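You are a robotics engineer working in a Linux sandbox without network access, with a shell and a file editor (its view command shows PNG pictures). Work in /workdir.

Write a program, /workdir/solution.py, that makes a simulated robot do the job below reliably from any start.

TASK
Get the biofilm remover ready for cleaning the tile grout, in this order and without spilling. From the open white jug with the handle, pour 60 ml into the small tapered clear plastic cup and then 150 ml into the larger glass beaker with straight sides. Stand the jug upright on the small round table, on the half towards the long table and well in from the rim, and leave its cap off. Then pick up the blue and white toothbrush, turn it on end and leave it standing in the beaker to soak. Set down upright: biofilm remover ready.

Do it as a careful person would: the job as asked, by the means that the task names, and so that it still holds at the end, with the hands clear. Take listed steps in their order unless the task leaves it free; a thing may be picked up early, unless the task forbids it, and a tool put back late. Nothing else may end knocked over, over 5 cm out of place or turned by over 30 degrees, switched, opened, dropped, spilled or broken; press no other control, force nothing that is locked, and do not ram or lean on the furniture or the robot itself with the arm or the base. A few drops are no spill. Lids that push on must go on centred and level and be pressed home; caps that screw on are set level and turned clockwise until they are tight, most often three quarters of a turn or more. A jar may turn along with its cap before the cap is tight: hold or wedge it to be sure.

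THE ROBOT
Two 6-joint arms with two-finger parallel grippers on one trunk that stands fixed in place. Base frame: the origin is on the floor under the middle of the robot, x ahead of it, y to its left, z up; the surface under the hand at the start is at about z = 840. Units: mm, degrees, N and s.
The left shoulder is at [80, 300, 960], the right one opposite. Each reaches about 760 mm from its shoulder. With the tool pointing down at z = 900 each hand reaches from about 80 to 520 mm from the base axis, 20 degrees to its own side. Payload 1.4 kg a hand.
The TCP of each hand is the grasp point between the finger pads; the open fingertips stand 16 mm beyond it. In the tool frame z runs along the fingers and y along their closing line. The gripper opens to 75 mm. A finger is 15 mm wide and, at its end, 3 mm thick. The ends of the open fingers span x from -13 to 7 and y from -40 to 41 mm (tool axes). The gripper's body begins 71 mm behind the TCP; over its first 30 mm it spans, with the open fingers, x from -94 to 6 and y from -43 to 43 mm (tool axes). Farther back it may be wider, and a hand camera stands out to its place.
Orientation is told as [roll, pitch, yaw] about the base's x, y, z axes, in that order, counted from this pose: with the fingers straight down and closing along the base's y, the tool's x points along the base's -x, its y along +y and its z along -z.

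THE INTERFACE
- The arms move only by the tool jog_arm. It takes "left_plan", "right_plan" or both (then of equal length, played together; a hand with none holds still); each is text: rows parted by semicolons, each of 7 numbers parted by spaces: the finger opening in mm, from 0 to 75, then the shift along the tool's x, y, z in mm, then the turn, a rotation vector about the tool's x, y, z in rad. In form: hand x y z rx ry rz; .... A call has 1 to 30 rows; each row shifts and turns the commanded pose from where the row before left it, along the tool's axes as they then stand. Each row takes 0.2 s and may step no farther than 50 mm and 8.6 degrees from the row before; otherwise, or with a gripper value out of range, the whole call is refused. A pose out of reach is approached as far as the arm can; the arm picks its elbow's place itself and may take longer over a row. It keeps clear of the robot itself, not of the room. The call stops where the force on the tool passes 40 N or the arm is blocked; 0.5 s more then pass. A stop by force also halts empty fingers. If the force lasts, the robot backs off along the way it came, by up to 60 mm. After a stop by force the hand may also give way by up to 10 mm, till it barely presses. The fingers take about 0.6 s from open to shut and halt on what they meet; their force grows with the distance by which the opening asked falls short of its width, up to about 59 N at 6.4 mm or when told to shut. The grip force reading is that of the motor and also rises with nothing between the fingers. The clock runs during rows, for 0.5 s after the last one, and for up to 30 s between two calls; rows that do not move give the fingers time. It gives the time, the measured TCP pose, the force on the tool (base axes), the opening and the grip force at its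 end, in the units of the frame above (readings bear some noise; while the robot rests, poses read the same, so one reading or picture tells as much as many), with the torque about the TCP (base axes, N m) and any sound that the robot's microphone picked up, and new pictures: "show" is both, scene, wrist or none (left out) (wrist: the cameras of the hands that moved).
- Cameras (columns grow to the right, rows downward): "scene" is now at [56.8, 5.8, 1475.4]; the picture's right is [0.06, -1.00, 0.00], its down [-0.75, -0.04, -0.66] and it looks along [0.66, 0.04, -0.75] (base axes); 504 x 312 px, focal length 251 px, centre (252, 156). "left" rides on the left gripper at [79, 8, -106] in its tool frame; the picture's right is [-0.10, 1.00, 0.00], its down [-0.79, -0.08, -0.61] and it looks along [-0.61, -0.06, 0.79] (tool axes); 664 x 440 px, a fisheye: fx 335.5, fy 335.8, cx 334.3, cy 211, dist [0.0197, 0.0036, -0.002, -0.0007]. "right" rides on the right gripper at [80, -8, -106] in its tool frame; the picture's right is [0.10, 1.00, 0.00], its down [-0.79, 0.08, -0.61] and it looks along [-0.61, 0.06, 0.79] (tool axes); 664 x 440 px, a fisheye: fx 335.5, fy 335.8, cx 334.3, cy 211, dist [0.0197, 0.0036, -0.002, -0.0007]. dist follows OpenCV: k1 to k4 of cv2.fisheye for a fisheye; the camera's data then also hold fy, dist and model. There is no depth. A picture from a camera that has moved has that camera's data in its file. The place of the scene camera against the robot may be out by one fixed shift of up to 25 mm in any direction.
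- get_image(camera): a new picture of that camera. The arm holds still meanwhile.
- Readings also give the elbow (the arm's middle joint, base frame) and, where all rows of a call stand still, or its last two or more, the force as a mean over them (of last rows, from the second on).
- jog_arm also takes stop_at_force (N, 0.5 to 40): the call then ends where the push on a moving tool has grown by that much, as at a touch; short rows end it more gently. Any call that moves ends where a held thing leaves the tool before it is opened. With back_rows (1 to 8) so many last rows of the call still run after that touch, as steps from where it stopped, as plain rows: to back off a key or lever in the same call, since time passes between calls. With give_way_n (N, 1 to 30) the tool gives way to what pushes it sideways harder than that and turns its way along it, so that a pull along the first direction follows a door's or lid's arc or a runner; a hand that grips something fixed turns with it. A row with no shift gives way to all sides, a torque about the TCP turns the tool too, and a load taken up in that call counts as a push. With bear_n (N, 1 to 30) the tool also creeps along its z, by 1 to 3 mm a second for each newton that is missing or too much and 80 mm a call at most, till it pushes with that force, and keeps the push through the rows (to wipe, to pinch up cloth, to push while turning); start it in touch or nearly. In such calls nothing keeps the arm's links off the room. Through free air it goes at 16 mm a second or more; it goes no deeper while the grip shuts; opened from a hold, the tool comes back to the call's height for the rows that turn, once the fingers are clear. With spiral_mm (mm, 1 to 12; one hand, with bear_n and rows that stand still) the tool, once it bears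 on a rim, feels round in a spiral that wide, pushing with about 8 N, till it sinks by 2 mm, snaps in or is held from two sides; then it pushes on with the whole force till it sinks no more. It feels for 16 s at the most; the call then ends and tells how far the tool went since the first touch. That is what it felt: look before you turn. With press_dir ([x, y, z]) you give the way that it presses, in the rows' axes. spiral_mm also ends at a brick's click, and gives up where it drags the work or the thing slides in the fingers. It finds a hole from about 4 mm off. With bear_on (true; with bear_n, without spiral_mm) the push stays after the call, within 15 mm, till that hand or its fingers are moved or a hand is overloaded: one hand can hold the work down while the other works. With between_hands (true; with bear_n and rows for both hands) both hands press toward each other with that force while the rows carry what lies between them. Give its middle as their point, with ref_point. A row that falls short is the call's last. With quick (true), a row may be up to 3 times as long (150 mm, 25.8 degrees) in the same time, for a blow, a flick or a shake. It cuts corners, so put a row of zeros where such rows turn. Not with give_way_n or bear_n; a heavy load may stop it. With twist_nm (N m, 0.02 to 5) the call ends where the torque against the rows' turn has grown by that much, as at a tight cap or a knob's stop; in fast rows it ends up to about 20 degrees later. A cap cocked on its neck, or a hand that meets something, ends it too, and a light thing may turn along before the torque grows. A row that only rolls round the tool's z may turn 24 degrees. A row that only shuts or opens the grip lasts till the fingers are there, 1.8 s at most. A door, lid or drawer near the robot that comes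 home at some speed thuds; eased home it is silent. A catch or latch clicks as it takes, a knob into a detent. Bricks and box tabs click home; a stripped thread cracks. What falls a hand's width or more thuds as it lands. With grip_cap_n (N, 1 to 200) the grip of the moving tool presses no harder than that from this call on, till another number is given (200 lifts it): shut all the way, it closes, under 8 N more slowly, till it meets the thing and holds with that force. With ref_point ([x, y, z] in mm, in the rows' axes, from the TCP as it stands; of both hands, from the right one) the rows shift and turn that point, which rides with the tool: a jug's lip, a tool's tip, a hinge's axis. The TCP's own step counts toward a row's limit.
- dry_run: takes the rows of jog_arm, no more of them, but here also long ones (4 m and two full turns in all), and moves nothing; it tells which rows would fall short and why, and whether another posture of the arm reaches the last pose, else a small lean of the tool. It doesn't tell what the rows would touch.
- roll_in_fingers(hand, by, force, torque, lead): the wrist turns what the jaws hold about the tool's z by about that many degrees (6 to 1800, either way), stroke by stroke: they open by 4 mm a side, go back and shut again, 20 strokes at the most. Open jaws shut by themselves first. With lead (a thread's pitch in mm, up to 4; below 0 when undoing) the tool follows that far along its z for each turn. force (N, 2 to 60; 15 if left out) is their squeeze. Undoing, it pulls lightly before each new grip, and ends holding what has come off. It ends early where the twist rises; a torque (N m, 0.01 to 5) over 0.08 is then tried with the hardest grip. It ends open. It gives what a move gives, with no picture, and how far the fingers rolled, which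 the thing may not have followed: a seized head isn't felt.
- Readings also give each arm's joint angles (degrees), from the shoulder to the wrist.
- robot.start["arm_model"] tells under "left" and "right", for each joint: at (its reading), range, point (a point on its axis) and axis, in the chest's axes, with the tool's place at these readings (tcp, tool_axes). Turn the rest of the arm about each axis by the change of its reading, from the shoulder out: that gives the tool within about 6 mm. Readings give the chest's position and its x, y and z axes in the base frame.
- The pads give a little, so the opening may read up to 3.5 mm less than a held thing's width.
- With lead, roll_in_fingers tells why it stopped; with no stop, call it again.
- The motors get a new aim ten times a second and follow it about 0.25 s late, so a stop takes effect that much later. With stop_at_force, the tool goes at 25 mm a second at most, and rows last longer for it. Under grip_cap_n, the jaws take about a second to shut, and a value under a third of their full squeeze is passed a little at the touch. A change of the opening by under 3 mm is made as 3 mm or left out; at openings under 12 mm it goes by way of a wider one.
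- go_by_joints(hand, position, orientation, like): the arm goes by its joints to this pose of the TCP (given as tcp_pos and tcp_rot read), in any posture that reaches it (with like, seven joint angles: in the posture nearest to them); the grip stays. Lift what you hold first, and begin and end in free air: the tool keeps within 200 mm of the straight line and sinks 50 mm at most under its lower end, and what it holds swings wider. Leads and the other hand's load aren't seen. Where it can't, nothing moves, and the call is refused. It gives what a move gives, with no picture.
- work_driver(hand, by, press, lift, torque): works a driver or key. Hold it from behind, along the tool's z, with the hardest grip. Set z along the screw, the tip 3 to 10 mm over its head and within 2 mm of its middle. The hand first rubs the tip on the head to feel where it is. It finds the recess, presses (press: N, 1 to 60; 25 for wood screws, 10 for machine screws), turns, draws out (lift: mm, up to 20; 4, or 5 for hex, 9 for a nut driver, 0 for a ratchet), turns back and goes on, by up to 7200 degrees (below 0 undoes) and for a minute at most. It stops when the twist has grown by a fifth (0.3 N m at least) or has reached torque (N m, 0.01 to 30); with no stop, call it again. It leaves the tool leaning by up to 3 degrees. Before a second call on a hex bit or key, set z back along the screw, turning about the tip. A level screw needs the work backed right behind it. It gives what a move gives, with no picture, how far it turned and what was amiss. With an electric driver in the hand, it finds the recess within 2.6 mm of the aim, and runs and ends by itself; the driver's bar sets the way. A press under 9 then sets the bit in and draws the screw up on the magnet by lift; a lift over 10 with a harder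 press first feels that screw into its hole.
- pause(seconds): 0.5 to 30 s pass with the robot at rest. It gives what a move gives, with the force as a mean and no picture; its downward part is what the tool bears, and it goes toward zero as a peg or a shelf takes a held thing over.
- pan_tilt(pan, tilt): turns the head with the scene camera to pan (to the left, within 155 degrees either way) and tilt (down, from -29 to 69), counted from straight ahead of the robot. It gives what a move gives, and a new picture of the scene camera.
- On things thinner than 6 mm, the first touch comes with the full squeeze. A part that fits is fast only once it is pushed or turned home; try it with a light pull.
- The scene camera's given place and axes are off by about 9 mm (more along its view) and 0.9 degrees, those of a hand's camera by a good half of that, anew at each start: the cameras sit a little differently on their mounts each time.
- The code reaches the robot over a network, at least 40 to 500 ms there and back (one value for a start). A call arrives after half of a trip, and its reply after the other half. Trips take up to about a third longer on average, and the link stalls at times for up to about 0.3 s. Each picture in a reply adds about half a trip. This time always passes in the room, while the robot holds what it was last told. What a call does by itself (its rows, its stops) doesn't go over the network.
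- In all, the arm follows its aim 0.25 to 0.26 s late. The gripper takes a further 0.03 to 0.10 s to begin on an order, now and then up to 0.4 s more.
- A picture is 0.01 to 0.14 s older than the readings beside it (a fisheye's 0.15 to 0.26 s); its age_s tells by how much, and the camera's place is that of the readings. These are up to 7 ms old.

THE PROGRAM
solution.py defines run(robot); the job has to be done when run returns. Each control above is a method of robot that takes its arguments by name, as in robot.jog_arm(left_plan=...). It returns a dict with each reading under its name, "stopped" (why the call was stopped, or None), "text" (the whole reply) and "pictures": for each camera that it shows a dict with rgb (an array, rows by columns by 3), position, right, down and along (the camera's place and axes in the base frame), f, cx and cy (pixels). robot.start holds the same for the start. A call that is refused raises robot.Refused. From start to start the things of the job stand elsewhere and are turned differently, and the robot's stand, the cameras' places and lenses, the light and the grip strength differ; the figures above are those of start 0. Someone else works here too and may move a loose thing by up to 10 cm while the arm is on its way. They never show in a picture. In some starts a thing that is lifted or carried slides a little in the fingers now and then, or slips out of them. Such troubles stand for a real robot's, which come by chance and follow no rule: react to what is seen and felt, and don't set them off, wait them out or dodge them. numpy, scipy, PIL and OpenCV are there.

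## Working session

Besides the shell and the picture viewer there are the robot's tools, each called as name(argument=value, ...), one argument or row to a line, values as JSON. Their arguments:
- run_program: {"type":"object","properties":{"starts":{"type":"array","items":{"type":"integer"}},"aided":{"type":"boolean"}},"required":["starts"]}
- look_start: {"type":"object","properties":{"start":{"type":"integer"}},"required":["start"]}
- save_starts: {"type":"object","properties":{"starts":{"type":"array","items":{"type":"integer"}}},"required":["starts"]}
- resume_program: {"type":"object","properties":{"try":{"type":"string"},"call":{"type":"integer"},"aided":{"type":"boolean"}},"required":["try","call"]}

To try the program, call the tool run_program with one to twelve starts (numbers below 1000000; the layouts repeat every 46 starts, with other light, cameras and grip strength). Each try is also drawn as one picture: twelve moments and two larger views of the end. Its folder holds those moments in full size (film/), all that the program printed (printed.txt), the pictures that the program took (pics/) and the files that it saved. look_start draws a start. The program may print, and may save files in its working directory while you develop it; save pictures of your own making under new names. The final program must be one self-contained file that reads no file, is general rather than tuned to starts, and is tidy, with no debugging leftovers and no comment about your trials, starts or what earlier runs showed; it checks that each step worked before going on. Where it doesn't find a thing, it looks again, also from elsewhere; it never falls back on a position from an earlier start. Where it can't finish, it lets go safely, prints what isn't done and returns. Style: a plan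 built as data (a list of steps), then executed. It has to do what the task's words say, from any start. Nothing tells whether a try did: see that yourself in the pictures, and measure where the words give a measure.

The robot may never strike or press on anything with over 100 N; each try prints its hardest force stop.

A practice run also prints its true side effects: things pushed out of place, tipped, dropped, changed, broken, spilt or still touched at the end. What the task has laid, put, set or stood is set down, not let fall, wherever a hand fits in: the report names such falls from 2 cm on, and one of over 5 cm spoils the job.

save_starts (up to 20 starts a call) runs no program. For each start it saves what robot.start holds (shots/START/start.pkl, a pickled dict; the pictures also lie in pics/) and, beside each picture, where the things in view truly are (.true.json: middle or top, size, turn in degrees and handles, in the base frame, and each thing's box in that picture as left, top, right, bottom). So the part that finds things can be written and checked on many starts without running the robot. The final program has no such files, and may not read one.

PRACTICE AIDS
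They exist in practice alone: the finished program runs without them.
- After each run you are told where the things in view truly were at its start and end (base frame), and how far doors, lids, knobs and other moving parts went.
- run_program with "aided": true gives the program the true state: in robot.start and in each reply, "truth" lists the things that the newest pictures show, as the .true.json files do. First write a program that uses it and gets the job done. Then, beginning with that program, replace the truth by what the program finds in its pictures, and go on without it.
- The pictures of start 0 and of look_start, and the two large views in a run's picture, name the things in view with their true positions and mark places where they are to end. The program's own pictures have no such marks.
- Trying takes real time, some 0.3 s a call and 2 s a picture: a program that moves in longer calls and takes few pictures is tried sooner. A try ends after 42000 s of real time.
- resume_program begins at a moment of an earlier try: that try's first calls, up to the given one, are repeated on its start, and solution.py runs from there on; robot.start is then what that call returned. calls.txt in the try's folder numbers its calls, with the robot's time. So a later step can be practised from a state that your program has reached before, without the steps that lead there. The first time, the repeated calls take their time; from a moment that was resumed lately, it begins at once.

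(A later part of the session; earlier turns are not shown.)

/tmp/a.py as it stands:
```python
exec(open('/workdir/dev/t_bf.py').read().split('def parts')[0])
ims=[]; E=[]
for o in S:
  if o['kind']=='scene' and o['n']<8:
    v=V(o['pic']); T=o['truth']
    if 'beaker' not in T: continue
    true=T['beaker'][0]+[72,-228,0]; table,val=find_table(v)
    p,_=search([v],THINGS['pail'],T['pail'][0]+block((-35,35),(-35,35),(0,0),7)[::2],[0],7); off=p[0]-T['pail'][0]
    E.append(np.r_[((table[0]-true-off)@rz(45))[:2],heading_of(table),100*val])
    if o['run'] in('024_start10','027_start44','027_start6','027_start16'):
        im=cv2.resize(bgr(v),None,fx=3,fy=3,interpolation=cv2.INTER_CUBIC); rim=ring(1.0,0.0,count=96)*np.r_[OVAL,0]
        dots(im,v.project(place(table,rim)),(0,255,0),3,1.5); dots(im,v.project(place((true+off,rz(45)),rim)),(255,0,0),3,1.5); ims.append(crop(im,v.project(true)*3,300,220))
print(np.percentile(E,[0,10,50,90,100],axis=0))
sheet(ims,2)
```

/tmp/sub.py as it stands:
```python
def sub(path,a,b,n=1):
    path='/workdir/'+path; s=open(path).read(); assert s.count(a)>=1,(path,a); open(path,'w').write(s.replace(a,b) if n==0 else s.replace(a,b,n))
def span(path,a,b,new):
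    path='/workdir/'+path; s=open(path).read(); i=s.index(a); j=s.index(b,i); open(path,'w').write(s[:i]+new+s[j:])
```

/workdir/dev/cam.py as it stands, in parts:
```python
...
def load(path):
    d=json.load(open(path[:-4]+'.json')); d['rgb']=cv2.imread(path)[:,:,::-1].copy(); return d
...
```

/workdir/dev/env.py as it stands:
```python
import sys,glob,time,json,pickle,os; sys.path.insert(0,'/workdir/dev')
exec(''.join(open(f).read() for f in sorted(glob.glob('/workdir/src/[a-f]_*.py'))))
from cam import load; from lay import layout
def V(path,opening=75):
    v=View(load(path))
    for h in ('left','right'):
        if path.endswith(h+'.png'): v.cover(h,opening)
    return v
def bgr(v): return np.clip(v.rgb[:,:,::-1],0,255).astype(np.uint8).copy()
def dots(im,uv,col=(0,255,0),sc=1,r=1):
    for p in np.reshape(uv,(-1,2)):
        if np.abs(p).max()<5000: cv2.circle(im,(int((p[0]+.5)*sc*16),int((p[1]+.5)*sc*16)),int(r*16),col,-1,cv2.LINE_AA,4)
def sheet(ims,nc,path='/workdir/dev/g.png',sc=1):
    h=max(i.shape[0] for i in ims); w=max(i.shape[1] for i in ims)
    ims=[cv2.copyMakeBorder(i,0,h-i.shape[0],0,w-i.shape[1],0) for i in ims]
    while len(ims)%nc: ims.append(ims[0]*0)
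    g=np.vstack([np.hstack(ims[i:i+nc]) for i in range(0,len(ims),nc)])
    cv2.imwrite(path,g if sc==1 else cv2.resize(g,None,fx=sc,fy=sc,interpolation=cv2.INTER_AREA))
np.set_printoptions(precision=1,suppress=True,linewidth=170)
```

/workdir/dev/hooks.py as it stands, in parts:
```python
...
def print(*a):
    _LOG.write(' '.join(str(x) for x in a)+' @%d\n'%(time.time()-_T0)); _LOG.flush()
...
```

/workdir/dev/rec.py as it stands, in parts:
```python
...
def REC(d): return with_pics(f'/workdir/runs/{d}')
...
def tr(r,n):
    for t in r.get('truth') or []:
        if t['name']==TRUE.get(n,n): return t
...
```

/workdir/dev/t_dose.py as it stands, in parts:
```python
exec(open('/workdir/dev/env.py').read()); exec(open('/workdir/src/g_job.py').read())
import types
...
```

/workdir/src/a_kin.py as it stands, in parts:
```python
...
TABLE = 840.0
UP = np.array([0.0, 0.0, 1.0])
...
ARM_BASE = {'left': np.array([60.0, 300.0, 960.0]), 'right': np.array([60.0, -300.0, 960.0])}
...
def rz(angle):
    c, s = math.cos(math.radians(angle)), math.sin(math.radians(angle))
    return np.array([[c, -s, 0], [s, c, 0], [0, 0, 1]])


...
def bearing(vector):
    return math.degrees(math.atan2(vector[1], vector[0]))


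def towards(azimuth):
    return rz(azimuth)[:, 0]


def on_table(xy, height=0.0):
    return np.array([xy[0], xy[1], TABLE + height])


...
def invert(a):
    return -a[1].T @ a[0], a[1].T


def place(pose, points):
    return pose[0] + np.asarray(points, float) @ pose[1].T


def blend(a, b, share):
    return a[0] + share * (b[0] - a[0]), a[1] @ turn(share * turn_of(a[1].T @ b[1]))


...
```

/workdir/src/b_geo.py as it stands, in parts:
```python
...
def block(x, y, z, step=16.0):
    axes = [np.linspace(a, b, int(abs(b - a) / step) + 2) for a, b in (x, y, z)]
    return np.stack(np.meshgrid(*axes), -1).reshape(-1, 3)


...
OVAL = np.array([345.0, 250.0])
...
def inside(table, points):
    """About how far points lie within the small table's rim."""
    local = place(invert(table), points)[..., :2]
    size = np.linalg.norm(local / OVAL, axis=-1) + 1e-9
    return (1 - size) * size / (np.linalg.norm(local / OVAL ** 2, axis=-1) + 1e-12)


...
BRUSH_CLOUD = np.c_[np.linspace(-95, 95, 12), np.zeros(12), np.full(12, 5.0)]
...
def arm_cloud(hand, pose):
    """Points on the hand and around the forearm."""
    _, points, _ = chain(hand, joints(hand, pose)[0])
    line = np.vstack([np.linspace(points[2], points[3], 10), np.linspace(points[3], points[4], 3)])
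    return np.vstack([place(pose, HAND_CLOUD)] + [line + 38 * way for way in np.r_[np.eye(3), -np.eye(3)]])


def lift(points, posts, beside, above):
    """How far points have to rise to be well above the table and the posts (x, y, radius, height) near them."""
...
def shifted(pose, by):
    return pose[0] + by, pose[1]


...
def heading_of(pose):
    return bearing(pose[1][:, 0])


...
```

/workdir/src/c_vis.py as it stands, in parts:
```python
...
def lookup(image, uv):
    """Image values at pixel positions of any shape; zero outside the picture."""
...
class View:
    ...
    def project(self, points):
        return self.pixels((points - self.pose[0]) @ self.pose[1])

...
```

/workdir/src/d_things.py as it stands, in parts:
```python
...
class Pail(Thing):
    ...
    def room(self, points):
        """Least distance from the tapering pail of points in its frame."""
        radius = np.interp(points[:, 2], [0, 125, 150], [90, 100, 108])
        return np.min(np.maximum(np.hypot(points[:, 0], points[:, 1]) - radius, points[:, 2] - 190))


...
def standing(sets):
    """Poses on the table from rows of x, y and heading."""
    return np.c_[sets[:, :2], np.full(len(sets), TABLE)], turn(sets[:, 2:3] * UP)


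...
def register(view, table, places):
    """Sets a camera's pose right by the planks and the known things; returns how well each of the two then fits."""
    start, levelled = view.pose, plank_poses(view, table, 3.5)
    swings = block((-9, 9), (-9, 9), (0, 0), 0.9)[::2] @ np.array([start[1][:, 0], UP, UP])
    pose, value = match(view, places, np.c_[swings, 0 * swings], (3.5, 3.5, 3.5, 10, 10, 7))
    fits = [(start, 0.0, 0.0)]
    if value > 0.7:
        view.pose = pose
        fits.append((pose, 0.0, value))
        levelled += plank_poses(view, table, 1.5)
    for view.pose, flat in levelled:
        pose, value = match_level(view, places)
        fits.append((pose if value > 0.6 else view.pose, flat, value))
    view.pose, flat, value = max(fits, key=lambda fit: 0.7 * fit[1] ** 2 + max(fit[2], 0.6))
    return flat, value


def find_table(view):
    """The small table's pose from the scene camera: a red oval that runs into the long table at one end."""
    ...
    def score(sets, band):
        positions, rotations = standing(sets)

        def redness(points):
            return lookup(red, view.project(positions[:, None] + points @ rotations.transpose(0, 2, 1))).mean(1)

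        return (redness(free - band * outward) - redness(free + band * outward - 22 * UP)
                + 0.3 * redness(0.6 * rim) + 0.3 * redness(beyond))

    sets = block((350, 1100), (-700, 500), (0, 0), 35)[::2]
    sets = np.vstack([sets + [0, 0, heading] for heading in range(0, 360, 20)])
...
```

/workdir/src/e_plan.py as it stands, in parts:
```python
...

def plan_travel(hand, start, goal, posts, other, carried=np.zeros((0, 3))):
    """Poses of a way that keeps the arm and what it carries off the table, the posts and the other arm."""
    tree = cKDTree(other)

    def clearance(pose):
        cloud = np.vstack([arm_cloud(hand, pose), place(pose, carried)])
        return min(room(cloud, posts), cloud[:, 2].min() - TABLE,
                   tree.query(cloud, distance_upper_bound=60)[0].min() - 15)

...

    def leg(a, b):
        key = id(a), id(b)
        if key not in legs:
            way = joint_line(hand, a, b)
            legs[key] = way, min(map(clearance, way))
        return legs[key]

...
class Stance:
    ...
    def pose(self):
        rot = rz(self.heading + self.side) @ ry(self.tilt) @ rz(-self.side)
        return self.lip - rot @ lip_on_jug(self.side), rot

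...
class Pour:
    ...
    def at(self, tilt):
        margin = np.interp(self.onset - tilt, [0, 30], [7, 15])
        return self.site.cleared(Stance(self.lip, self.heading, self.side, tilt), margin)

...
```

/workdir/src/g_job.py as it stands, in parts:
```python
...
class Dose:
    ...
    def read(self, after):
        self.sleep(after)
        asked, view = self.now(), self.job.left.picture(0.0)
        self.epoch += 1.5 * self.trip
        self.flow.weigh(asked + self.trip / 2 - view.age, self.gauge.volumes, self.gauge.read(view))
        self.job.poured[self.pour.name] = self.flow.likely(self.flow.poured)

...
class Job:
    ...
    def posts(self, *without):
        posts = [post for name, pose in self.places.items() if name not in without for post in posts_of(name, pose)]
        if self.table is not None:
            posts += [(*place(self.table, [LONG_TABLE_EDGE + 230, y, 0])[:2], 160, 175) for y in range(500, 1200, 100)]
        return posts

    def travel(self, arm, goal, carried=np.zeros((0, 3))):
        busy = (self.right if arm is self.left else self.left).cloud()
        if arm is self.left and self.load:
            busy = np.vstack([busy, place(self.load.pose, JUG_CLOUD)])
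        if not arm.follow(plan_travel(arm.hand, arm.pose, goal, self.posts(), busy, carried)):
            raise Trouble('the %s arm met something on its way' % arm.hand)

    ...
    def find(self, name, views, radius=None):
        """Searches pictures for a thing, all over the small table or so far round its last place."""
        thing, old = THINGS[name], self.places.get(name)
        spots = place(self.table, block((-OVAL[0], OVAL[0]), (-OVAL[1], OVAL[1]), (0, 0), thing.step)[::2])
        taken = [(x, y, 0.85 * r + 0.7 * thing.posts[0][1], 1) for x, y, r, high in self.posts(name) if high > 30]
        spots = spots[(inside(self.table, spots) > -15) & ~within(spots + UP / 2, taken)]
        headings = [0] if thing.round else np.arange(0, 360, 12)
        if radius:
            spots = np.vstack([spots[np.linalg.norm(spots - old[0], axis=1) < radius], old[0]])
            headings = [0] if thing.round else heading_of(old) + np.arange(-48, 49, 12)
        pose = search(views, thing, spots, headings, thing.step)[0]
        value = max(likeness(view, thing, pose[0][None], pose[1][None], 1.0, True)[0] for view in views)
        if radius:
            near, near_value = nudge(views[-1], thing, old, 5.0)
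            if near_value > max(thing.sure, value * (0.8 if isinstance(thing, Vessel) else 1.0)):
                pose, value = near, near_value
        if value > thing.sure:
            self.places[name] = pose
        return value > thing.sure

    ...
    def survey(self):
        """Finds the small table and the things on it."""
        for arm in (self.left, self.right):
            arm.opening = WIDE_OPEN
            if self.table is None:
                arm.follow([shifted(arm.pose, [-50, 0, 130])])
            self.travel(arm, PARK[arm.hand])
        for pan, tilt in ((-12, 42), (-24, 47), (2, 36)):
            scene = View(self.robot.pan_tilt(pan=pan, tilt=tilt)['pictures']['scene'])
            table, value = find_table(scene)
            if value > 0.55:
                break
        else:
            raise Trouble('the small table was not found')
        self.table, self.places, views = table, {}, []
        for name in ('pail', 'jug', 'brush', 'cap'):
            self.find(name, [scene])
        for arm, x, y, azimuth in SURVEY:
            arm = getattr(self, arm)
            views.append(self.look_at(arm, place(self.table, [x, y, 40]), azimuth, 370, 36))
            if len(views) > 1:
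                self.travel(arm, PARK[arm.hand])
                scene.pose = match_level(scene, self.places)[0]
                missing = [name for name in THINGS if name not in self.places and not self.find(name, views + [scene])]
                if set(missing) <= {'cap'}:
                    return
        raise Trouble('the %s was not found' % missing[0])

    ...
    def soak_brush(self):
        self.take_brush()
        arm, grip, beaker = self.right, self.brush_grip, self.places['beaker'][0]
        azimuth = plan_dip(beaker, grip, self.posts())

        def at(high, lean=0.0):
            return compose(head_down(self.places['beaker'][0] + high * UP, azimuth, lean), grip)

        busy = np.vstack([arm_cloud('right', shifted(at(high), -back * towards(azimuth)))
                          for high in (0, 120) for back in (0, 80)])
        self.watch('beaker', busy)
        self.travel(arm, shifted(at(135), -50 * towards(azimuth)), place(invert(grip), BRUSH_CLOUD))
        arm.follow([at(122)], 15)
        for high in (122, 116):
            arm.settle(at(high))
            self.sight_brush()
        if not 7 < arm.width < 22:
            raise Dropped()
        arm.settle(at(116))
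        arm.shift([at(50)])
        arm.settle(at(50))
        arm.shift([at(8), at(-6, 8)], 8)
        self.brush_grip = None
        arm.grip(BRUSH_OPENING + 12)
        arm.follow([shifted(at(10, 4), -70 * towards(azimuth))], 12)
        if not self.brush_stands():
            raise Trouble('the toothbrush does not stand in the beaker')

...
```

View /workdir/dev/g.png

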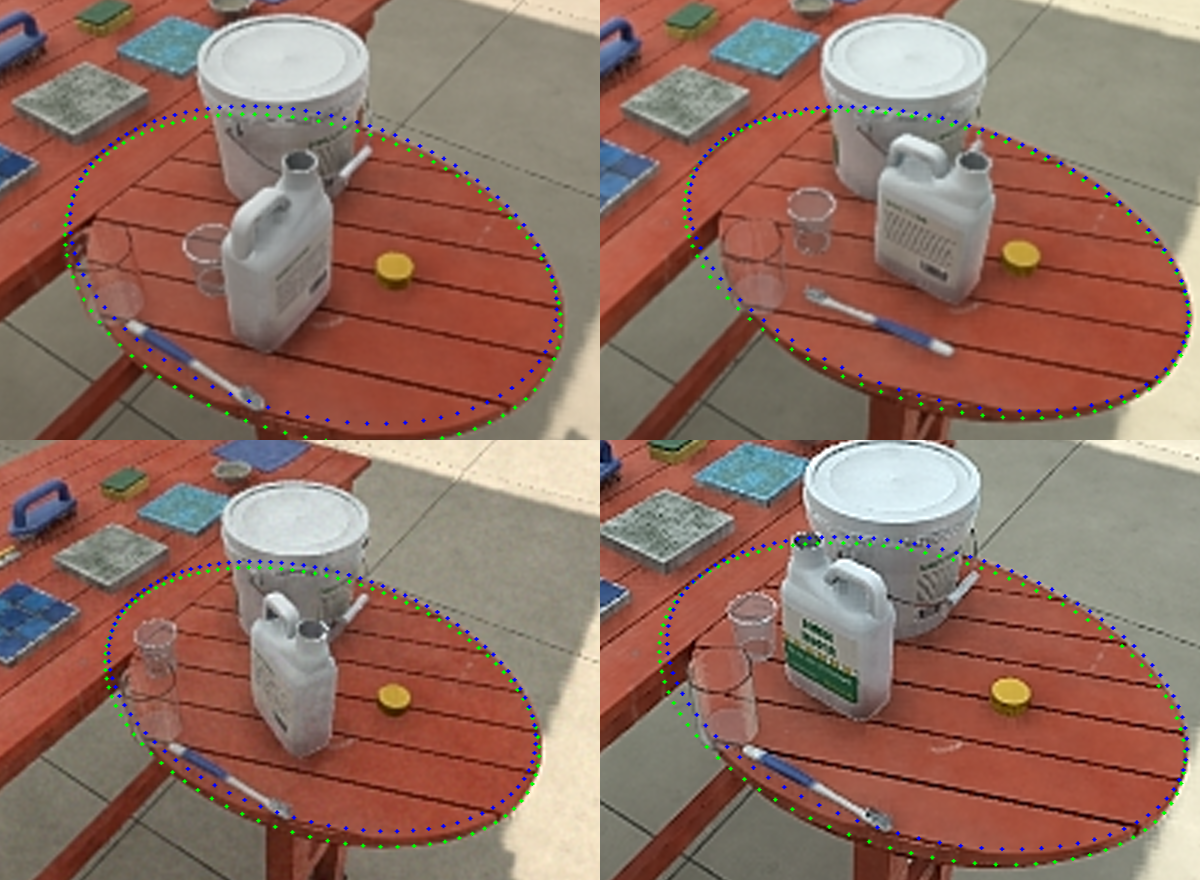

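```bash
cd /workdir; cat > /tmp/e.py <<'E'
exec(open('/tmp/sub.py').read())
sub('src/d_things.py',"""        positions, rotations = standing(sets)

        def redness(points):
            return lookup(red, view.project(positions[:, None] + points @ rotations.transpose(0, 2, 1))).mean(1)

        return (redness(free - band * outward) - redness(free + band * outward - 22 * UP)
                + 0.3 * redness(0.6 * rim) + 0.3 * redness(beyond))""","""        positions, rotations = standing(sets)
        eyes = np.einsum('nji,nj->ni', rotations, view.pose[0] - positions)
        edge = free - 22 * UP * (np.sum((eyes[:, None] - free) * outward, axis=2, keepdims=True) > 0)

        def redness(points):
            return lookup(red, view.project(positions[:, None] + points @ rotations.transpose(0, 2, 1))).mean(1)

        return (redness(edge - band * outward) - redness(edge + band * outward)
                + 0.3 * redness(0.6 * rim) + 0.3 * redness(beyond))""")
E
python3 /tmp/e.py; python3 /tmp/a.py; cat > /tmp/b.py <<'E'
exec(open('/workdir/dev/env.py').read())
E=[]
for s in range(60):
    v=V(glob.glob(f'/workdir/shots/{s}/pics/*scene.png')[0]); T=json.load(open(glob.glob(f'/workdir/shots/{s}/pics/*scene.true.json')[0]))
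    T=T if isinstance(T,list) else T.get('things',T)
    b=[t for t in T if t['name']=='lab beaker']
    if not b: continue
    table,val=find_table(v); true=on_table(b[0]['centre'])+[72,-228,0]
    E.append(np.r_[((table[0]-true)@rz(45))[:2],heading_of(table),100*val])
print(len(E)); print(np.percentile(E,[0,10,50,90,100],axis=0))
E
python3 /tmp/b.py
```

```text
[[ -9.2  -0.1  44.3  89. ]
 [ -5.9   2.1  44.4  93.9]
 [ -1.6   5.9  45.1 102.3]
 [  0.8   9.   46.3 105.9]
 [  2.6  11.6  46.6 107.1]]
60
[[ -24.4  -33.  -129.    32.8]
 [ -14.3   -0.7  -66.    51. ]
 [   5.6   15.6   44.4   69.5]
 [ 522.9  205.7   46.2   82.4]
 [ 690.2  514.3   48.4   86.3]]
```

View /workdir/dev/g.png

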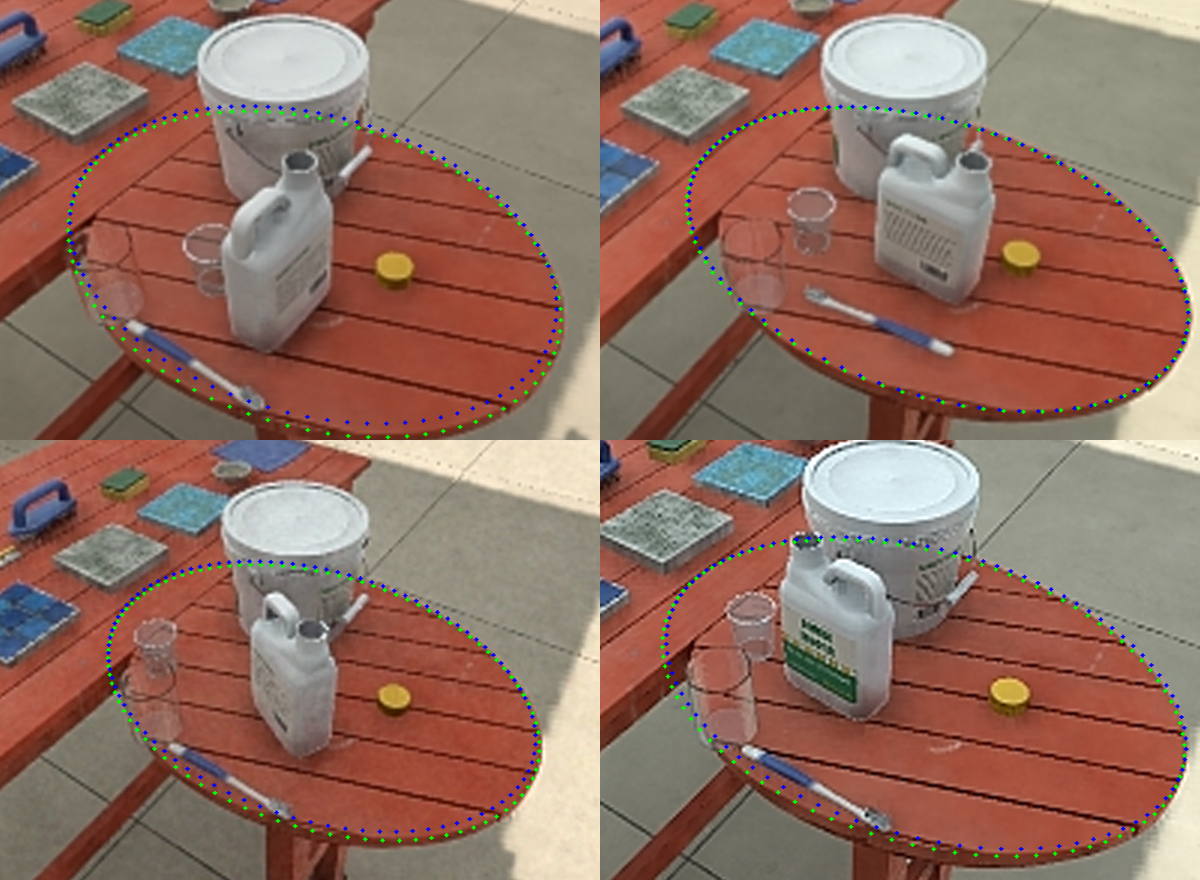

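```bash
cd /workdir; cat > /tmp/e.py <<'E'
exec(open('/tmp/sub.py').read())
sub('src/g_job.py',"if value > 0.55:\n                break","if value > 0.7:\n                break")
sub('src/g_job.py',"""        spots = place(self.table, block((-OVAL[0], OVAL[0]), (-OVAL[1], OVAL[1]), (0, 0), thing.step)[::2])
""","""        spots = place(self.table, block(*[(-half, half) for half in OVAL + 20], (0, 0), thing.step)[::2])
""")
sub('src/g_job.py',"spots[(inside(self.table, spots) > -15) & ~within","spots[(inside(self.table, spots) > -20) & ~within")
E
python3 /tmp/e.py; cat > /tmp/a.py <<'E'
import pickle,os,numpy as np
np.set_printoptions(precision=0,suppress=True)
for d in sorted(os.listdir('/workdir/runs')):
    if d[:3] not in('024','025','026','027'): continue
    R=pickle.load(open(f'/workdir/runs/{d}/rec.pkl','rb')); lift=None; out=[]; nb=0
    for r in R:
        st=r.get('stack',[])
        if 'time_s' not in r: continue
        if 'grip' in st and ('grasp_brush' in st or 'grasp_jug' in st) and 'leave_jug' not in st and r['right_finger_force']>5: lift=r; what='brush' if 'grasp_brush' in st else 'jug'; nb+=what=='brush'
        if lift and ('held thing' in str(r.get('stopped')) or (r['right_width']<3)):
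            out.append('%s n%d after %.1fs moved %s %s'%(what,r['n'],r['time_s']-lift['time_s'],np.array(r['right_tcp_pos'])-lift['right_tcp_pos'],'/'.join(st[-4:-1]))); lift=None
    print(d,'brush grasps',nb,out)
E
python3 /tmp/a.py
```

```text
024_start0 brush grasps 0 []
024_start1 brush grasps 0 []
024_start10 brush grasps 0 []
024_start12 brush grasps 0 []
024_start13 brush grasps 0 []
024_start14 brush grasps 0 []
024_start15 brush grasps 0 []
024_start2 brush grasps 0 ['jug n48 after 3.0s moved [ 11.   5. 137.] _run_module_as_main/_run_code/recover']
024_start3 brush grasps 0 []
024_start5 brush grasps 0 ['jug n25 after 2.1s moved [ 13.   4. 152.] bring/_move2/move']
024_start8 brush grasps 0 []
024_start9 brush grasps 0 ['jug n51 after 6.9s moved [ 35.   6. 116.] _move2/move/jump']
025_start12 brush grasps 0 []
025_start19 brush grasps 2 []
025_start2 brush grasps 2 []
025_start26 brush grasps 2 []
025_start31 brush grasps 2 ['jug n54 after 2.4s moved [ 8. -4. 77.] bring/_move2/move', 'jug n91 after 2.4s moved [  7. -14.  83.] bring/_move2/move', 'jug n143 after 3.7s moved [  2. -15.  89.] _att2/attempt/let_go']
025_start8 brush grasps 0 []
026_start1 brush grasps 0 []
026_start12 brush grasps 0 ['jug n33 after 12.0s moved [138. -32. 130.] _att2/attempt/let_go']
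026_start19 brush grasps 2 []
026_start26 brush grasps 2 ['brush n265 after 8.3s moved [ -44. -223.   50.] lay_brush/travel/follow']
026_start5 brush grasps 0 []
026_start8 brush grasps 0 []
027_start1 brush grasps 2 []
027_start16 brush grasps 2 []
027_start34 brush grasps 1 []
027_start44 brush grasps 0 []
027_start6 brush grasps 1 ['brush n176 after 5.1s moved [-112.  -62.   61.] lay_brush/travel/follow']
```

```bash
cd /workdir; cat > /tmp/a.py <<'E'
exec(open('/workdir/dev/rec.py').read())
for d,a,b in (('026_start26',262,272),('027_start6',174,181),('027_start1',186,225)):
    R=REC(d); print(d)
    for r in R:
        if a<=r['n']<=b and r.get('table') is not None:
            t=tr(r,'brush'); tb=r['table']
            s=''
            if 'time_s' in r: s='t %.1f tcp %s in %.0f w %.0f'%(r['time_s'],place(invert(tb),np.array(r['right_tcp_pos'])),inside(tb,np.array(r['right_tcp_pos'])),r['right_width'])
            print(' ',r['n'],'/'.join(r['stack'][-3:-1])[:28],s,('brush %s yaw %.0f tilt %.0f'%(place(invert(tb),np.array(t['centre'])),t['yaw']-45,t['tilt'])) if t else '', str(r.get('stopped'))[:20] if r.get('stopped') else '')
E
python3 /tmp/a.py; cat runs/026_start26/printed.txt | tail -5; ls runs/026_start26
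```

```text
026_start26
  262 shift/follow t 333.4 tcp [ -2.1 209.6  20.2] in 40 w 38 brush [-40.5 213.5   8. ] yaw -183 tilt 0 
  263 grasp_brush/grip t 335.9 tcp [ -1.6 209.7  20.1] in 40 w 14 brush [-39.8 210.    8. ] yaw -184 tilt 11 
  264 grasp_brush/follow t 337.7 tcp [-20.  213.1  51.2] in 36 w 14 brush [-58.2 215.7  40. ] yaw -184 tilt 11 
  265 travel/follow t 344.2 tcp [-191.    83.8   69.6] in 109 w 0 brush [-175.2  144.9    8. ] yaw 87 tilt 0 stopped in row 22 (r
  266 attempt/let_go t 346.0 tcp [-191.    83.8   69.6] in 109 w 0 brush [-175.2  144.9    8. ] yaw 87 tilt 0 
  267 travel/follow t 346.9 tcp [-191.    83.8   69.6] in 109 w 0 brush [-175.2  144.9    8. ] yaw 87 tilt 0 
  268 travel/follow t 350.1 tcp [-537.8   77.9  189. ] in -200 w 75 brush [-175.2  144.9    8. ] yaw 87 tilt 0 
  269 _att2/attempt t 351.4 tcp [-538.   78.  189.] in -200 w 75 brush [-175.2  144.9    8. ] yaw 87 tilt 0 
  270 travel/follow t 359.2 tcp [-523.8   52.9  188.8] in -182 w 75 brush [-161.3  120.7    8. ] yaw 87 tilt 0 
  271 look_at/look  brush [-161.3  120.7    8. ] yaw 87 tilt 0 
  272 travel/follow t 362.0 tcp [-523.8   53.   188.8] in -182 w 75 brush [-161.3  120.7    8. ] yaw 87 tilt 0 
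027_start6
  174 grasp_brush/grip t 196.1 tcp [  9.  210.8  16.4] in 39 w 13 brush [ -6.9 216.2   8. ] yaw -180 tilt 2 
  175 grasp_brush/follow t 197.9 tcp [ -3.8 215.1  52.8] in 35 w 13 brush [-19.6 220.4  44. ] yaw -179 tilt 2 
  176 travel/follow t 201.2 tcp [-114.4  245.8   77.4] in -10 w 0 brush [-286.5  273.6 -832. ] yaw 34 tilt 87 stopped in row 6 (ri
  177 attempt/let_go t 202.9 tcp [-114.5  245.7   77.4] in -10 w 0 brush [-277.9  260.9 -832. ] yaw 34 tilt 11 
  178 travel/follow t 203.9 tcp [-114.5  245.7   77.4] in -10 w 0 brush [-277.9  260.9 -832. ] yaw 34 tilt 11 
  179 travel/follow t 207.9 tcp [-526.7  112.7  188.4] in -197 w 75 brush [-277.9  260.9 -832. ] yaw 34 tilt 11 
  180 _att2/attempt t 209.1 tcp [-526.8  112.6  188.5] in -197 w 75 brush [-277.9  260.9 -832. ] yaw 34 tilt 11 
  181 travel/follow t 217.0 tcp [-533.9  120.7  188.9] in -206 w 75 brush [-284.9  269.2 -832. ] yaw 34 tilt 11 
027_start1
  186 look_at/look  brush [-18.5 217.5   8. ] yaw -180 tilt 0 
  187 travel/follow t 217.1 tcp [  6.1 220.4  66.3] in 30 w 38 brush [-18.3 217.    8. ] yaw -180 tilt 0 
  188 grasp_brush/settle t 217.9 tcp [  7.1 218.1  63.8] in 32 w 38 brush [-18.3 217.    8. ] yaw -180 tilt 0 
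  189 take_brush/grasp_brush  brush [-18.3 217.    8. ] yaw -180 tilt 0 
  190 shift/follow t 220.0 tcp [ 14.2 211.6  34.9] in 38 w 38 brush [-18.3 217.    8. ] yaw -180 tilt 0 
  191 grasp_brush/settle t 220.8 tcp [ 10.  213.8  23.2] in 36 w 38 brush [-18.3 217.    8. ] yaw -180 tilt 0 
  192 grasp_brush/settle t 221.8 tcp [  9.9 214.4  23.2] in 35 w 38 brush [-18.3 217.    8. ] yaw -180 tilt 0 
  193 shift/follow t 223.1 tcp [ 11.1 213.8  22.1] in 36 w 38 brush [-18.3 217.    8. ] yaw -180 tilt 0 
  194 grasp_brush/grip t 225.3 tcp [ 12.2 212.6  22.2] in 37 w 14 brush [-18.3 211.4   8. ] yaw -183 tilt 8 
  195 grasp_brush/follow t 226.9 tcp [ -3.3 216.4  50.1] in 34 w 14 brush [-33.9 217.1  36. ] yaw -183 tilt 8 
  196 travel/follow t 233.4 tcp [-222.5   30.6   64.1] in 117 w 14 brush [-201.9   50.    54. ] yaw 44 tilt 9 
  197 lay_brush/follow t 235.3 tcp [-221.    27.9   17.6] in 119 w 14 brush [-199.8   47.8    9. ] yaw 44 tilt 8 
  198 lay_brush/grip t 236.7 tcp [-225.1   31.7   17.7] in 114 w 38 brush [-200.5   47.1    8. ] yaw 44 tilt 11 
  199 lay_brush/follow t 238.1 tcp [-224.9   30.5   58.8] in 114 w 38 brush [-200.5   47.1    8. ] yaw 44 tilt 11 
  200 travel/follow t 241.8 tcp [-246.9  103.   116.6] in 54 w 75 brush [-200.5   47.1    8. ] yaw 44 tilt 11 
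  201 look_at/look  brush [-200.5   47.1    8. ] yaw 44 tilt 11 
  202 travel/follow t 247.6 tcp [-223.4   29.8   65.5] in 116 w 37 brush [-199.9   48.1    8. ] yaw 44 tilt 11 
  203 grasp_brush/settle t 248.4 tcp [-222.4   28.3   63.7] in 118 w 37 brush [-199.9   48.1    8. ] yaw 44 tilt 11 
  204 take_brush/grasp_brush  brush [-199.9   48.1    8. ] yaw 44 tilt 11 
  205 shift/follow t 250.4 tcp [-220.9   26.8   34.3] in 120 w 37 brush [-199.9   48.1    8. ] yaw 44 tilt 11 
  206 grasp_brush/settle t 251.2 tcp [-222.    29.5   27.7] in 118 w 37 brush [-199.9   48.1    8. ] yaw 44 tilt 11 
  207 grasp_brush/settle t 252.1 tcp [-221.7   29.9   27.8] in 118 w 37 brush [-199.9   48.1    8. ] yaw 44 tilt 11 
  208 shift/follow t 253.5 tcp [-220.1   28.6   18.1] in 120 w 37 brush [-199.9   48.1    8. ] yaw 44 tilt 11 
  209 grasp_brush/grip t 255.7 tcp [-218.8   27.7   17.8] in 121 w 14 brush [-198.4   48.1    8. ] yaw 45 tilt 10 
  210 grasp_brush/follow t 257.3 tcp [-231.2   28.9   54.8] in 109 w 14 brush [-209.    50.2   44. ] yaw 45 tilt 13 
  211 travel/follow t 262.4 tcp [-231.2   28.4   55.1] in 109 w 14 brush [-209.    50.2   45. ] yaw 45 tilt 13 
  212 g/watch t 263.7 tcp [-231.2   28.4   55.2] in 109 w 14 brush [-209.    50.2   45. ] yaw 45 tilt 13 
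  213 watch/look  brush [-209.    50.2   45. ] yaw 45 tilt 13 
  214 travel/follow t 272.8 tcp [ 21.6 224.6 270.3] in 25 w 14 brush [ 29.7 218.6 230. ] yaw -188 tilt 86 
  215 travel/follow t 273.6 tcp [ 47.  217.9 257.7] in 30 w 14 brush [ 55.2 211.4 217. ] yaw -188 tilt 86 
  216 soak_brush/follow t 274.8 tcp [ 96.9 204.9 250.4] in 34 w 14 brush [106.  198.5 210. ] yaw -185 tilt 87 
  217 soak_brush/settle t 275.7 tcp [ 99.6 205.1 248.3] in 33 w 14 brush [108.9 198.5 208. ] yaw -185 tilt 87 
  218 soak_brush/sight_brush  brush [108.9 198.5 208. ] yaw -185 tilt 87 
  219 soak_brush/settle t 277.3 tcp [ 99.6 206.1 248.3] in 32 w 14 brush [109.6 199.2 208. ] yaw -183 tilt 87 
  220 soak_brush/settle t 278.1 tcp [ 97.6 207.1 237.8] in 32 w 14 brush [106. 200. 197.] yaw -179 tilt 87 
  221 soak_brush/sight_brush  brush [106. 200. 197.] yaw -179 tilt 87 
  222 soak_brush/settle t 279.7 tcp [ 98.6 206.9 238.7] in 32 w 14 brush [107.4 199.9 198. ] yaw -178 tilt 87 
  223 soak_brush/settle t 280.6 tcp [100.3 205.6 245.1] in 33 w 14 brush [109.6 199.2 204. ] yaw -173 tilt 88 
  224 shift/follow t 282.2 tcp [102.8 205.6 182.5] in 32 w 14 brush [112.4 199.2 142. ] yaw -175 tilt 88 
  225 soak_brush/settle t 283.0 tcp [100.5 204.4 177.5] in 34 w 14 brush [110.3 199.9 137. ] yaw -178 tilt 87 
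calls.txt
film
film.png
log.txt
pics
printed.txt
rec.pkl
solution.py
start.pkl
```

```bash
cd /workdir; cat > /tmp/e.py <<'E'
exec(open('/tmp/sub.py').read())
span('src/e_plan.py','def plan_travel(','    def leg(a, b):','''def plan_travel(hand, start, goal, posts, other, carried=np.zeros((0, 3)), table=None):
    """Poses of a way that keeps the arm and what it carries off the table, the posts and the other arm.

    What it carries stays over the table, and well in from the rim where it can.
    """
    tree, refuge = cKDTree(other), table[0] if len(carried) else ARM_BASE[hand]

    def from_rim(pose):
        return inside(table, place(pose, carried.mean(0))) if len(carried) else np.inf

    def clearance(pose):
        cloud = np.vstack([arm_cloud(hand, pose), place(pose, carried)])
        return min(room(cloud, posts), cloud[:, 2].min() - TABLE, from_rim(pose) + 25,
                   tree.query(cloud, distance_upper_bound=60)[0].min() - 15)

    def drawn_in(pose, back, up):
        return shifted(pose, up * UP + back * towards(bearing(refuge - pose[0])))

    def toil(a, b):
        exposed = sum(max(0.0, 100 - from_rim(pose)) ** 2 for pose in (a, b)) / 2000
        return 50 + np.linalg.norm(b[0] - a[0]) * (1 + exposed)

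''')
s=open('/workdir/src/e_plan.py').read(); i=s.index('def plan_travel('); print(s[i:i+2900])
E
cat /tmp/sub.py; python3 /tmp/e.py
```

```text
def sub(path,a,b,n=1):
    path='/workdir/'+path; s=open(path).read(); assert s.count(a)>=1,(path,a); open(path,'w').write(s.replace(a,b) if n==0 else s.replace(a,b,n))
def span(path,a,b,new):
    path='/workdir/'+path; s=open(path).read(); i=s.index(a); j=s.index(b,i); open(path,'w').write(s[:i]+new+s[j:])
def plan_travel(hand, start, goal, posts, other, carried=np.zeros((0, 3)), table=None):
    """Poses of a way that keeps the arm and what it carries off the table, the posts and the other arm.

    What it carries stays over the table, and well in from the rim where it can.
    """
    tree, refuge = cKDTree(other), table[0] if len(carried) else ARM_BASE[hand]

    def from_rim(pose):
        return inside(table, place(pose, carried.mean(0))) if len(carried) else np.inf

    def clearance(pose):
        cloud = np.vstack([arm_cloud(hand, pose), place(pose, carried)])
        return min(room(cloud, posts), cloud[:, 2].min() - TABLE, from_rim(pose) + 25,
                   tree.query(cloud, distance_upper_bound=60)[0].min() - 15)

    def drawn_in(pose, back, up):
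        return shifted(pose, up * UP + back * towards(bearing(refuge - pose[0])))

    def toil(a, b):
        exposed = sum(max(0.0, 100 - from_rim(pose)) ** 2 for pose in (a, b)) / 2000
        return 50 + np.linalg.norm(b[0] - a[0]) * (1 + exposed)

    def leg(a, b):
        key = id(a), id(b)
        if key not in legs:
            way = joint_line(hand, a, b)
            legs[key] = way, min(map(clearance, way))
        return legs[key]

    detours = ((0, 60), (50, 50), (110, 30), (50, 140), (150, 110), (220, 60))
    firsts, lasts = ([[]] + [[pose] for pose in (drawn_in(end, *detour) for detour in detours) if ease(hand, pose) > 3]
                     for end in (start, goal))
    halfway = (joints(hand, start)[0] + joints(hand, goal)[0]) / 2 + [0, -10, -10, 0, 0, 0]
    scattered = [chain(hand, q)[0] for q in halfway + np.random.default_rng(0).normal(0, 20, (24, 6))]
    middles = [[], [PARK[hand]]] + [[pose] for pose in scattered if ease(hand, pose) > 3 and clearance(pose) > 40]
    routes = sorted(([start] + first + middle + last + [goal] for first in firsts for middle in middles for last in lasts),
                    key=lambda stops: sum(50 + np.linalg.norm(b[0] - a[0]) for a, b in zip(stops, stops[1:])))
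    wanted, best, legs = min(25.0, clearance(start) - 2, clearance(goal) - 2), (0.0, None), {}
    for stops in routes:
        ways, rooms = zip(*(leg(a, b) for a, b in zip(stops, stops[1:])))
        if min(rooms) >= wanted:
            return sum(ways, [])
        best = max(best, (min(rooms), sum(ways, [])), key=lambda one: one[0])
    if best[1] is None:
        raise Trouble('the %s arm has no clear way' % hand)
    return best[1]


def camera_at(hand, spot, azimuth, dip):
    """Tool pose that puts the hand's camera on a spot."""
    rot = aim(azimuth, dip)
    return spot - rot @ CAMERA_ON_TOOL[hand], rot


def plan_look(hand, target, azimuth, distance, slope, posts):
    """A pose whose camera sees a point from as near as may be to an azimuth, a distance and a slope."""
    options = [(abs(aside) + farther / 3 + 1.5 * abs(steeper) + 0.6 * abs(askew), aside, farther, 
```

```bash
cd /workdir; cat > /tmp/e.py <<'E'
exec(open('/tmp/sub.py').read())
span('src/e_plan.py','    def toil(a, b):','    def leg(a, b):','''    def toil(a, b):
        middle = blend(a, b, 0.5)
        exposed = (max(0.0, 120 - from_rim(middle)) / 35) ** 2 + bool(len(carried)) * (middle[0][2] - TABLE) / 150
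        return 50 + np.linalg.norm(b[0] - a[0]) * (1 + exposed)

''')
sub('src/e_plan.py',"detours = ((0, 60), (50, 50), (110, 30), (50, 140), (150, 110), (220, 60))","detours = ((0, 60), (50, 50), (110, 30), (50, 140), (150, 110), (220, 60)) + ((40, 0), (75, 0)) * bool(len(carried))")
sub('src/e_plan.py',"key=lambda stops: sum(50 + np.linalg.norm(b[0] - a[0]) for a, b in zip(stops, stops[1:])))","key=lambda stops: sum(map(toil, stops, stops[1:])))")
sub('src/g_job.py',"self.posts(), busy, carried)):","self.posts(), busy, carried, self.table)):")
sub('src/g_job.py',"self.travel(arm, shifted(at(135), -50 * towards(azimuth)), place(invert(grip), BRUSH_CLOUD))","self.travel(arm, at(140), place(invert(grip), BRUSH_CLOUD))")
E
python3 /tmp/e.py; cat dev/t_pl.py | head -20; cat dev/mockall.sh; cat dev/mock2.py; grep -n "def blend" -A5 src/a_kin.py
```

```text
exec(open('/workdir/dev/rec.py').read())
def P_(st):
    th={}
    for c in ['scene','left','right']:
        for t in json.load(open(f'/workdir/shots/{st}/pics/000_{c}.true.json'))['things']: th.setdefault(t['name'],t)
    th.setdefault('tablet pail',dict(centre=np.array(th['lab beaker']['centre'])+[202,-236,0],yaw=0))
    return {k:(on_table(th[n]['centre']),rz(th[n]['yaw']+180*(k=='jug'))) for k,n in {**TRUE,'pail':'tablet pail'}.items() if n in th}
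if __name__=='__main__':
  for st in range(46):
    P=P_(st); best=None
    for gi,g in enumerate(BODY_GRIPS):
        site=Site(P,g); pl=plan_pours(site,'cup',P['cup'][0])
        if pl and (best is None or pl[0][0]-1.2*g[0][0]+.3*g[0][2]<best[0]): best=(pl[0][0]-1.2*g[0][0]+.3*g[0][2],gi,site,pl[0][1])
    _,gi,site,p=best; S=p.stances()[1:]
    print('%d: g%d s%d h%+d z%d free %d spare %d slack %d'%(st,gi,p.side,p.heading-radial(P['cup'][0]),p.lip[2]-TABLE,min(map(site.free,S)),min(map(site.spare,S)),min(room(place(s.pose(),site.cloud),posts_of('beaker',P['beaker'])) for s in S)),end=' | ' if st%3!=2 else '\n')
#!/bin/bash
cd /workdir; (timeout 560 python3 dev/mock2.py $(seq 0 2 45) > /tmp/ma.txt 2>&1 &); timeout 560 python3 dev/mock2.py $(seq 1 2 45) > /tmp/mb.txt 2>&1; sleep 8; cat /tmp/ma.txt /tmp/mb.txt | cut -c1-150
"""kinematic stand-in with things attached to the hand; catches exceptions and endless loops"""
import sys,pickle,json,copy,importlib.util,os,glob
sys.path.insert(0,'/workdir/dev')
exec(open('/workdir/src/a_kin.py').read())
def rpy(r): return rz(r[2])@ry(r[1])@rx(r[0])@FINGERS_DOWN
class Refused(Exception): pass
class Mock:
    Refused=Refused
    def __init__(s,st):
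        s.start=pickle.load(open(f'/workdir/shots/{st}/start.pkl','rb')); th={}
        for c in ['scene','left','right']:
            for t in json.load(open(f'/workdir/shots/{st}/pics/000_{c}.true.json'))['things']: th.setdefault(t['name'],t)
        b=th['lab beaker']['centre']; th.setdefault('jug cap',dict(name='jug cap',centre=[b[0]-27,b[1]-329,851],yaw=0,tilt=0))
        s.start['truth']=list(th.values()); s.d=copy.deepcopy(s.start); s.th={t['name']:t for t in s.d['truth']}; s.held=None
        s.cmd={h:(np.array(s.d[h+'_tcp_pos']),rpy(s.d[h+'_tcp_rot'])) for h in('left','right')}; s.open={'left':75,'right':75}
        s.P={n:(np.array(s.th[n]['centre']),rz(s.th[n]['yaw'])) for n in('biofilm remover jug','toothbrush')}
    def out(s,cam=None):
        for h in s.cmd:
            p=s.cmd[h]; w=s.open[h]
            if h=='right':
                if w<5 and not s.held:
                    n=min(s.P,key=lambda n:np.linalg.norm(s.P[n][0]-p[0])-60*(n[0]=='b')*(p[0][2]>900)+200*(n[0]=='b')*(p[0][2]<900)); s.held=(n,compose(invert(p),s.P[n]),14 if n[0]=='t' else 34 if p[0][2]>1000 else 60)
                if w>=5: s.held=None
                if s.held:
                    n,rel,w=s.held
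                    if w==60:
                        q0=q=joints(h,p)[0]
                        for _ in range(6): q=q0+9*give(h,q,place(rel,[0,0,-43]))
                        lo,hi=0,1
                        for k in np.linspace(1,0,41):
                            p=chain(h,q0+k*(q-q0))[0]
                            if place(compose(p,rel),[0,0,-98])[2]>839: break
                    c,R=s.P[n]=compose(p,rel)
                    s.th[n].update(centre=list(c),handles=[list(c+R@[28.5,0,84])],yaw=bearing(R[:,0]),tilt=math.degrees(math.acos(min(1,R[2,2]))))
            s.d[h+'_tcp_pos']=[round(float(x),1) for x in p[0]]; s.d[h+'_tcp_rot']=angles_of(p[1]); s.d[h+'_width']=w; s.d[h+'_finger_force']=59*bool(s.held)
        s.d['time_s']+=1; r=dict(s.d); r['stopped']=None; r['pictures']={}
        if cam:
            pic=dict(s.start['pictures'][cam])
            if cam!='scene':
                t0=(np.array(s.start[cam+'_tcp_pos']),rpy(s.start[cam+'_tcp_rot'])); t=(np.array(s.d[cam+'_tcp_pos']),rpy(s.d[cam+'_tcp_rot']))
                c=compose(t,compose(invert(t0),(np.array(pic['position']),np.array([pic['right'],pic['down'],pic['along']]).T)))
                pic.update(position=c[0],right=c[1][:,0],down=c[1][:,1],along=c[1][:,2],rgb=np.full_like(pic['rgb'],90))
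            r['pictures'][cam]=pic
        return r
    def jog_arm(s,left_plan=None,right_plan=None,**k):
        for h,pl in (('left',left_plan),('right',right_plan)):
            if not pl: continue
            rows=pl.split(';'); assert len(rows)<=30
            for row in rows:
                v=np.array(row.split(),float); assert np.linalg.norm(v[1:4])<=50 and np.linalg.norm(v[4:])<=0.1501,row
                s.cmd[h]=compose(s.cmd[h],(v[1:4],turn(np.degrees(v[4:])))); s.open[h]=v[0]
                if ease(h,s.cmd[h])<-1: print('MOCK out of reach',h,s.cmd[h][0].round(),joints(h,s.cmd[h]))
        return s.out('left' if k.get('show') else None)
    def go_by_joints(s,hand,position,orientation,**k):
        s.cmd[hand]=(np.array(position),rpy(orientation)); return s.out()
    def pause(s,**k): return s.out()
    def get_image(s,camera): return {k:v for k,v in s.out(camera).items() if k in('stopped','truth','pictures')}
    def pan_tilt(s,**k): return s.out('scene')
if __name__=='__main__':
  for st in sys.argv[1:]:
    os.makedirs('/tmp/mock'+st,exist_ok=True); os.chdir('/tmp/mock'+st)
    sp=importlib.util.spec_from_file_location('sol','/workdir/solution.py'); m=importlib.util.module_from_spec(sp); sp.loader.exec_module(m)
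    m.run(Mock(int(st))); t=open('log.txt').read(); print(st,t[t.index('## EXC'):][-700:] if '## EXC' in t else 'OK '+t.split('\n')[-3][:12]+t.split('\n')[-2])
102:def blend(a, b, share):
103-    return a[0] + share * (b[0] - a[0]), a[1] @ turn(share * turn_of(a[1].T @ b[1]))
104-
105-
106-def chain(hand, q):
107-    """Tool pose, and a point on each joint's axis with its direction."""
```

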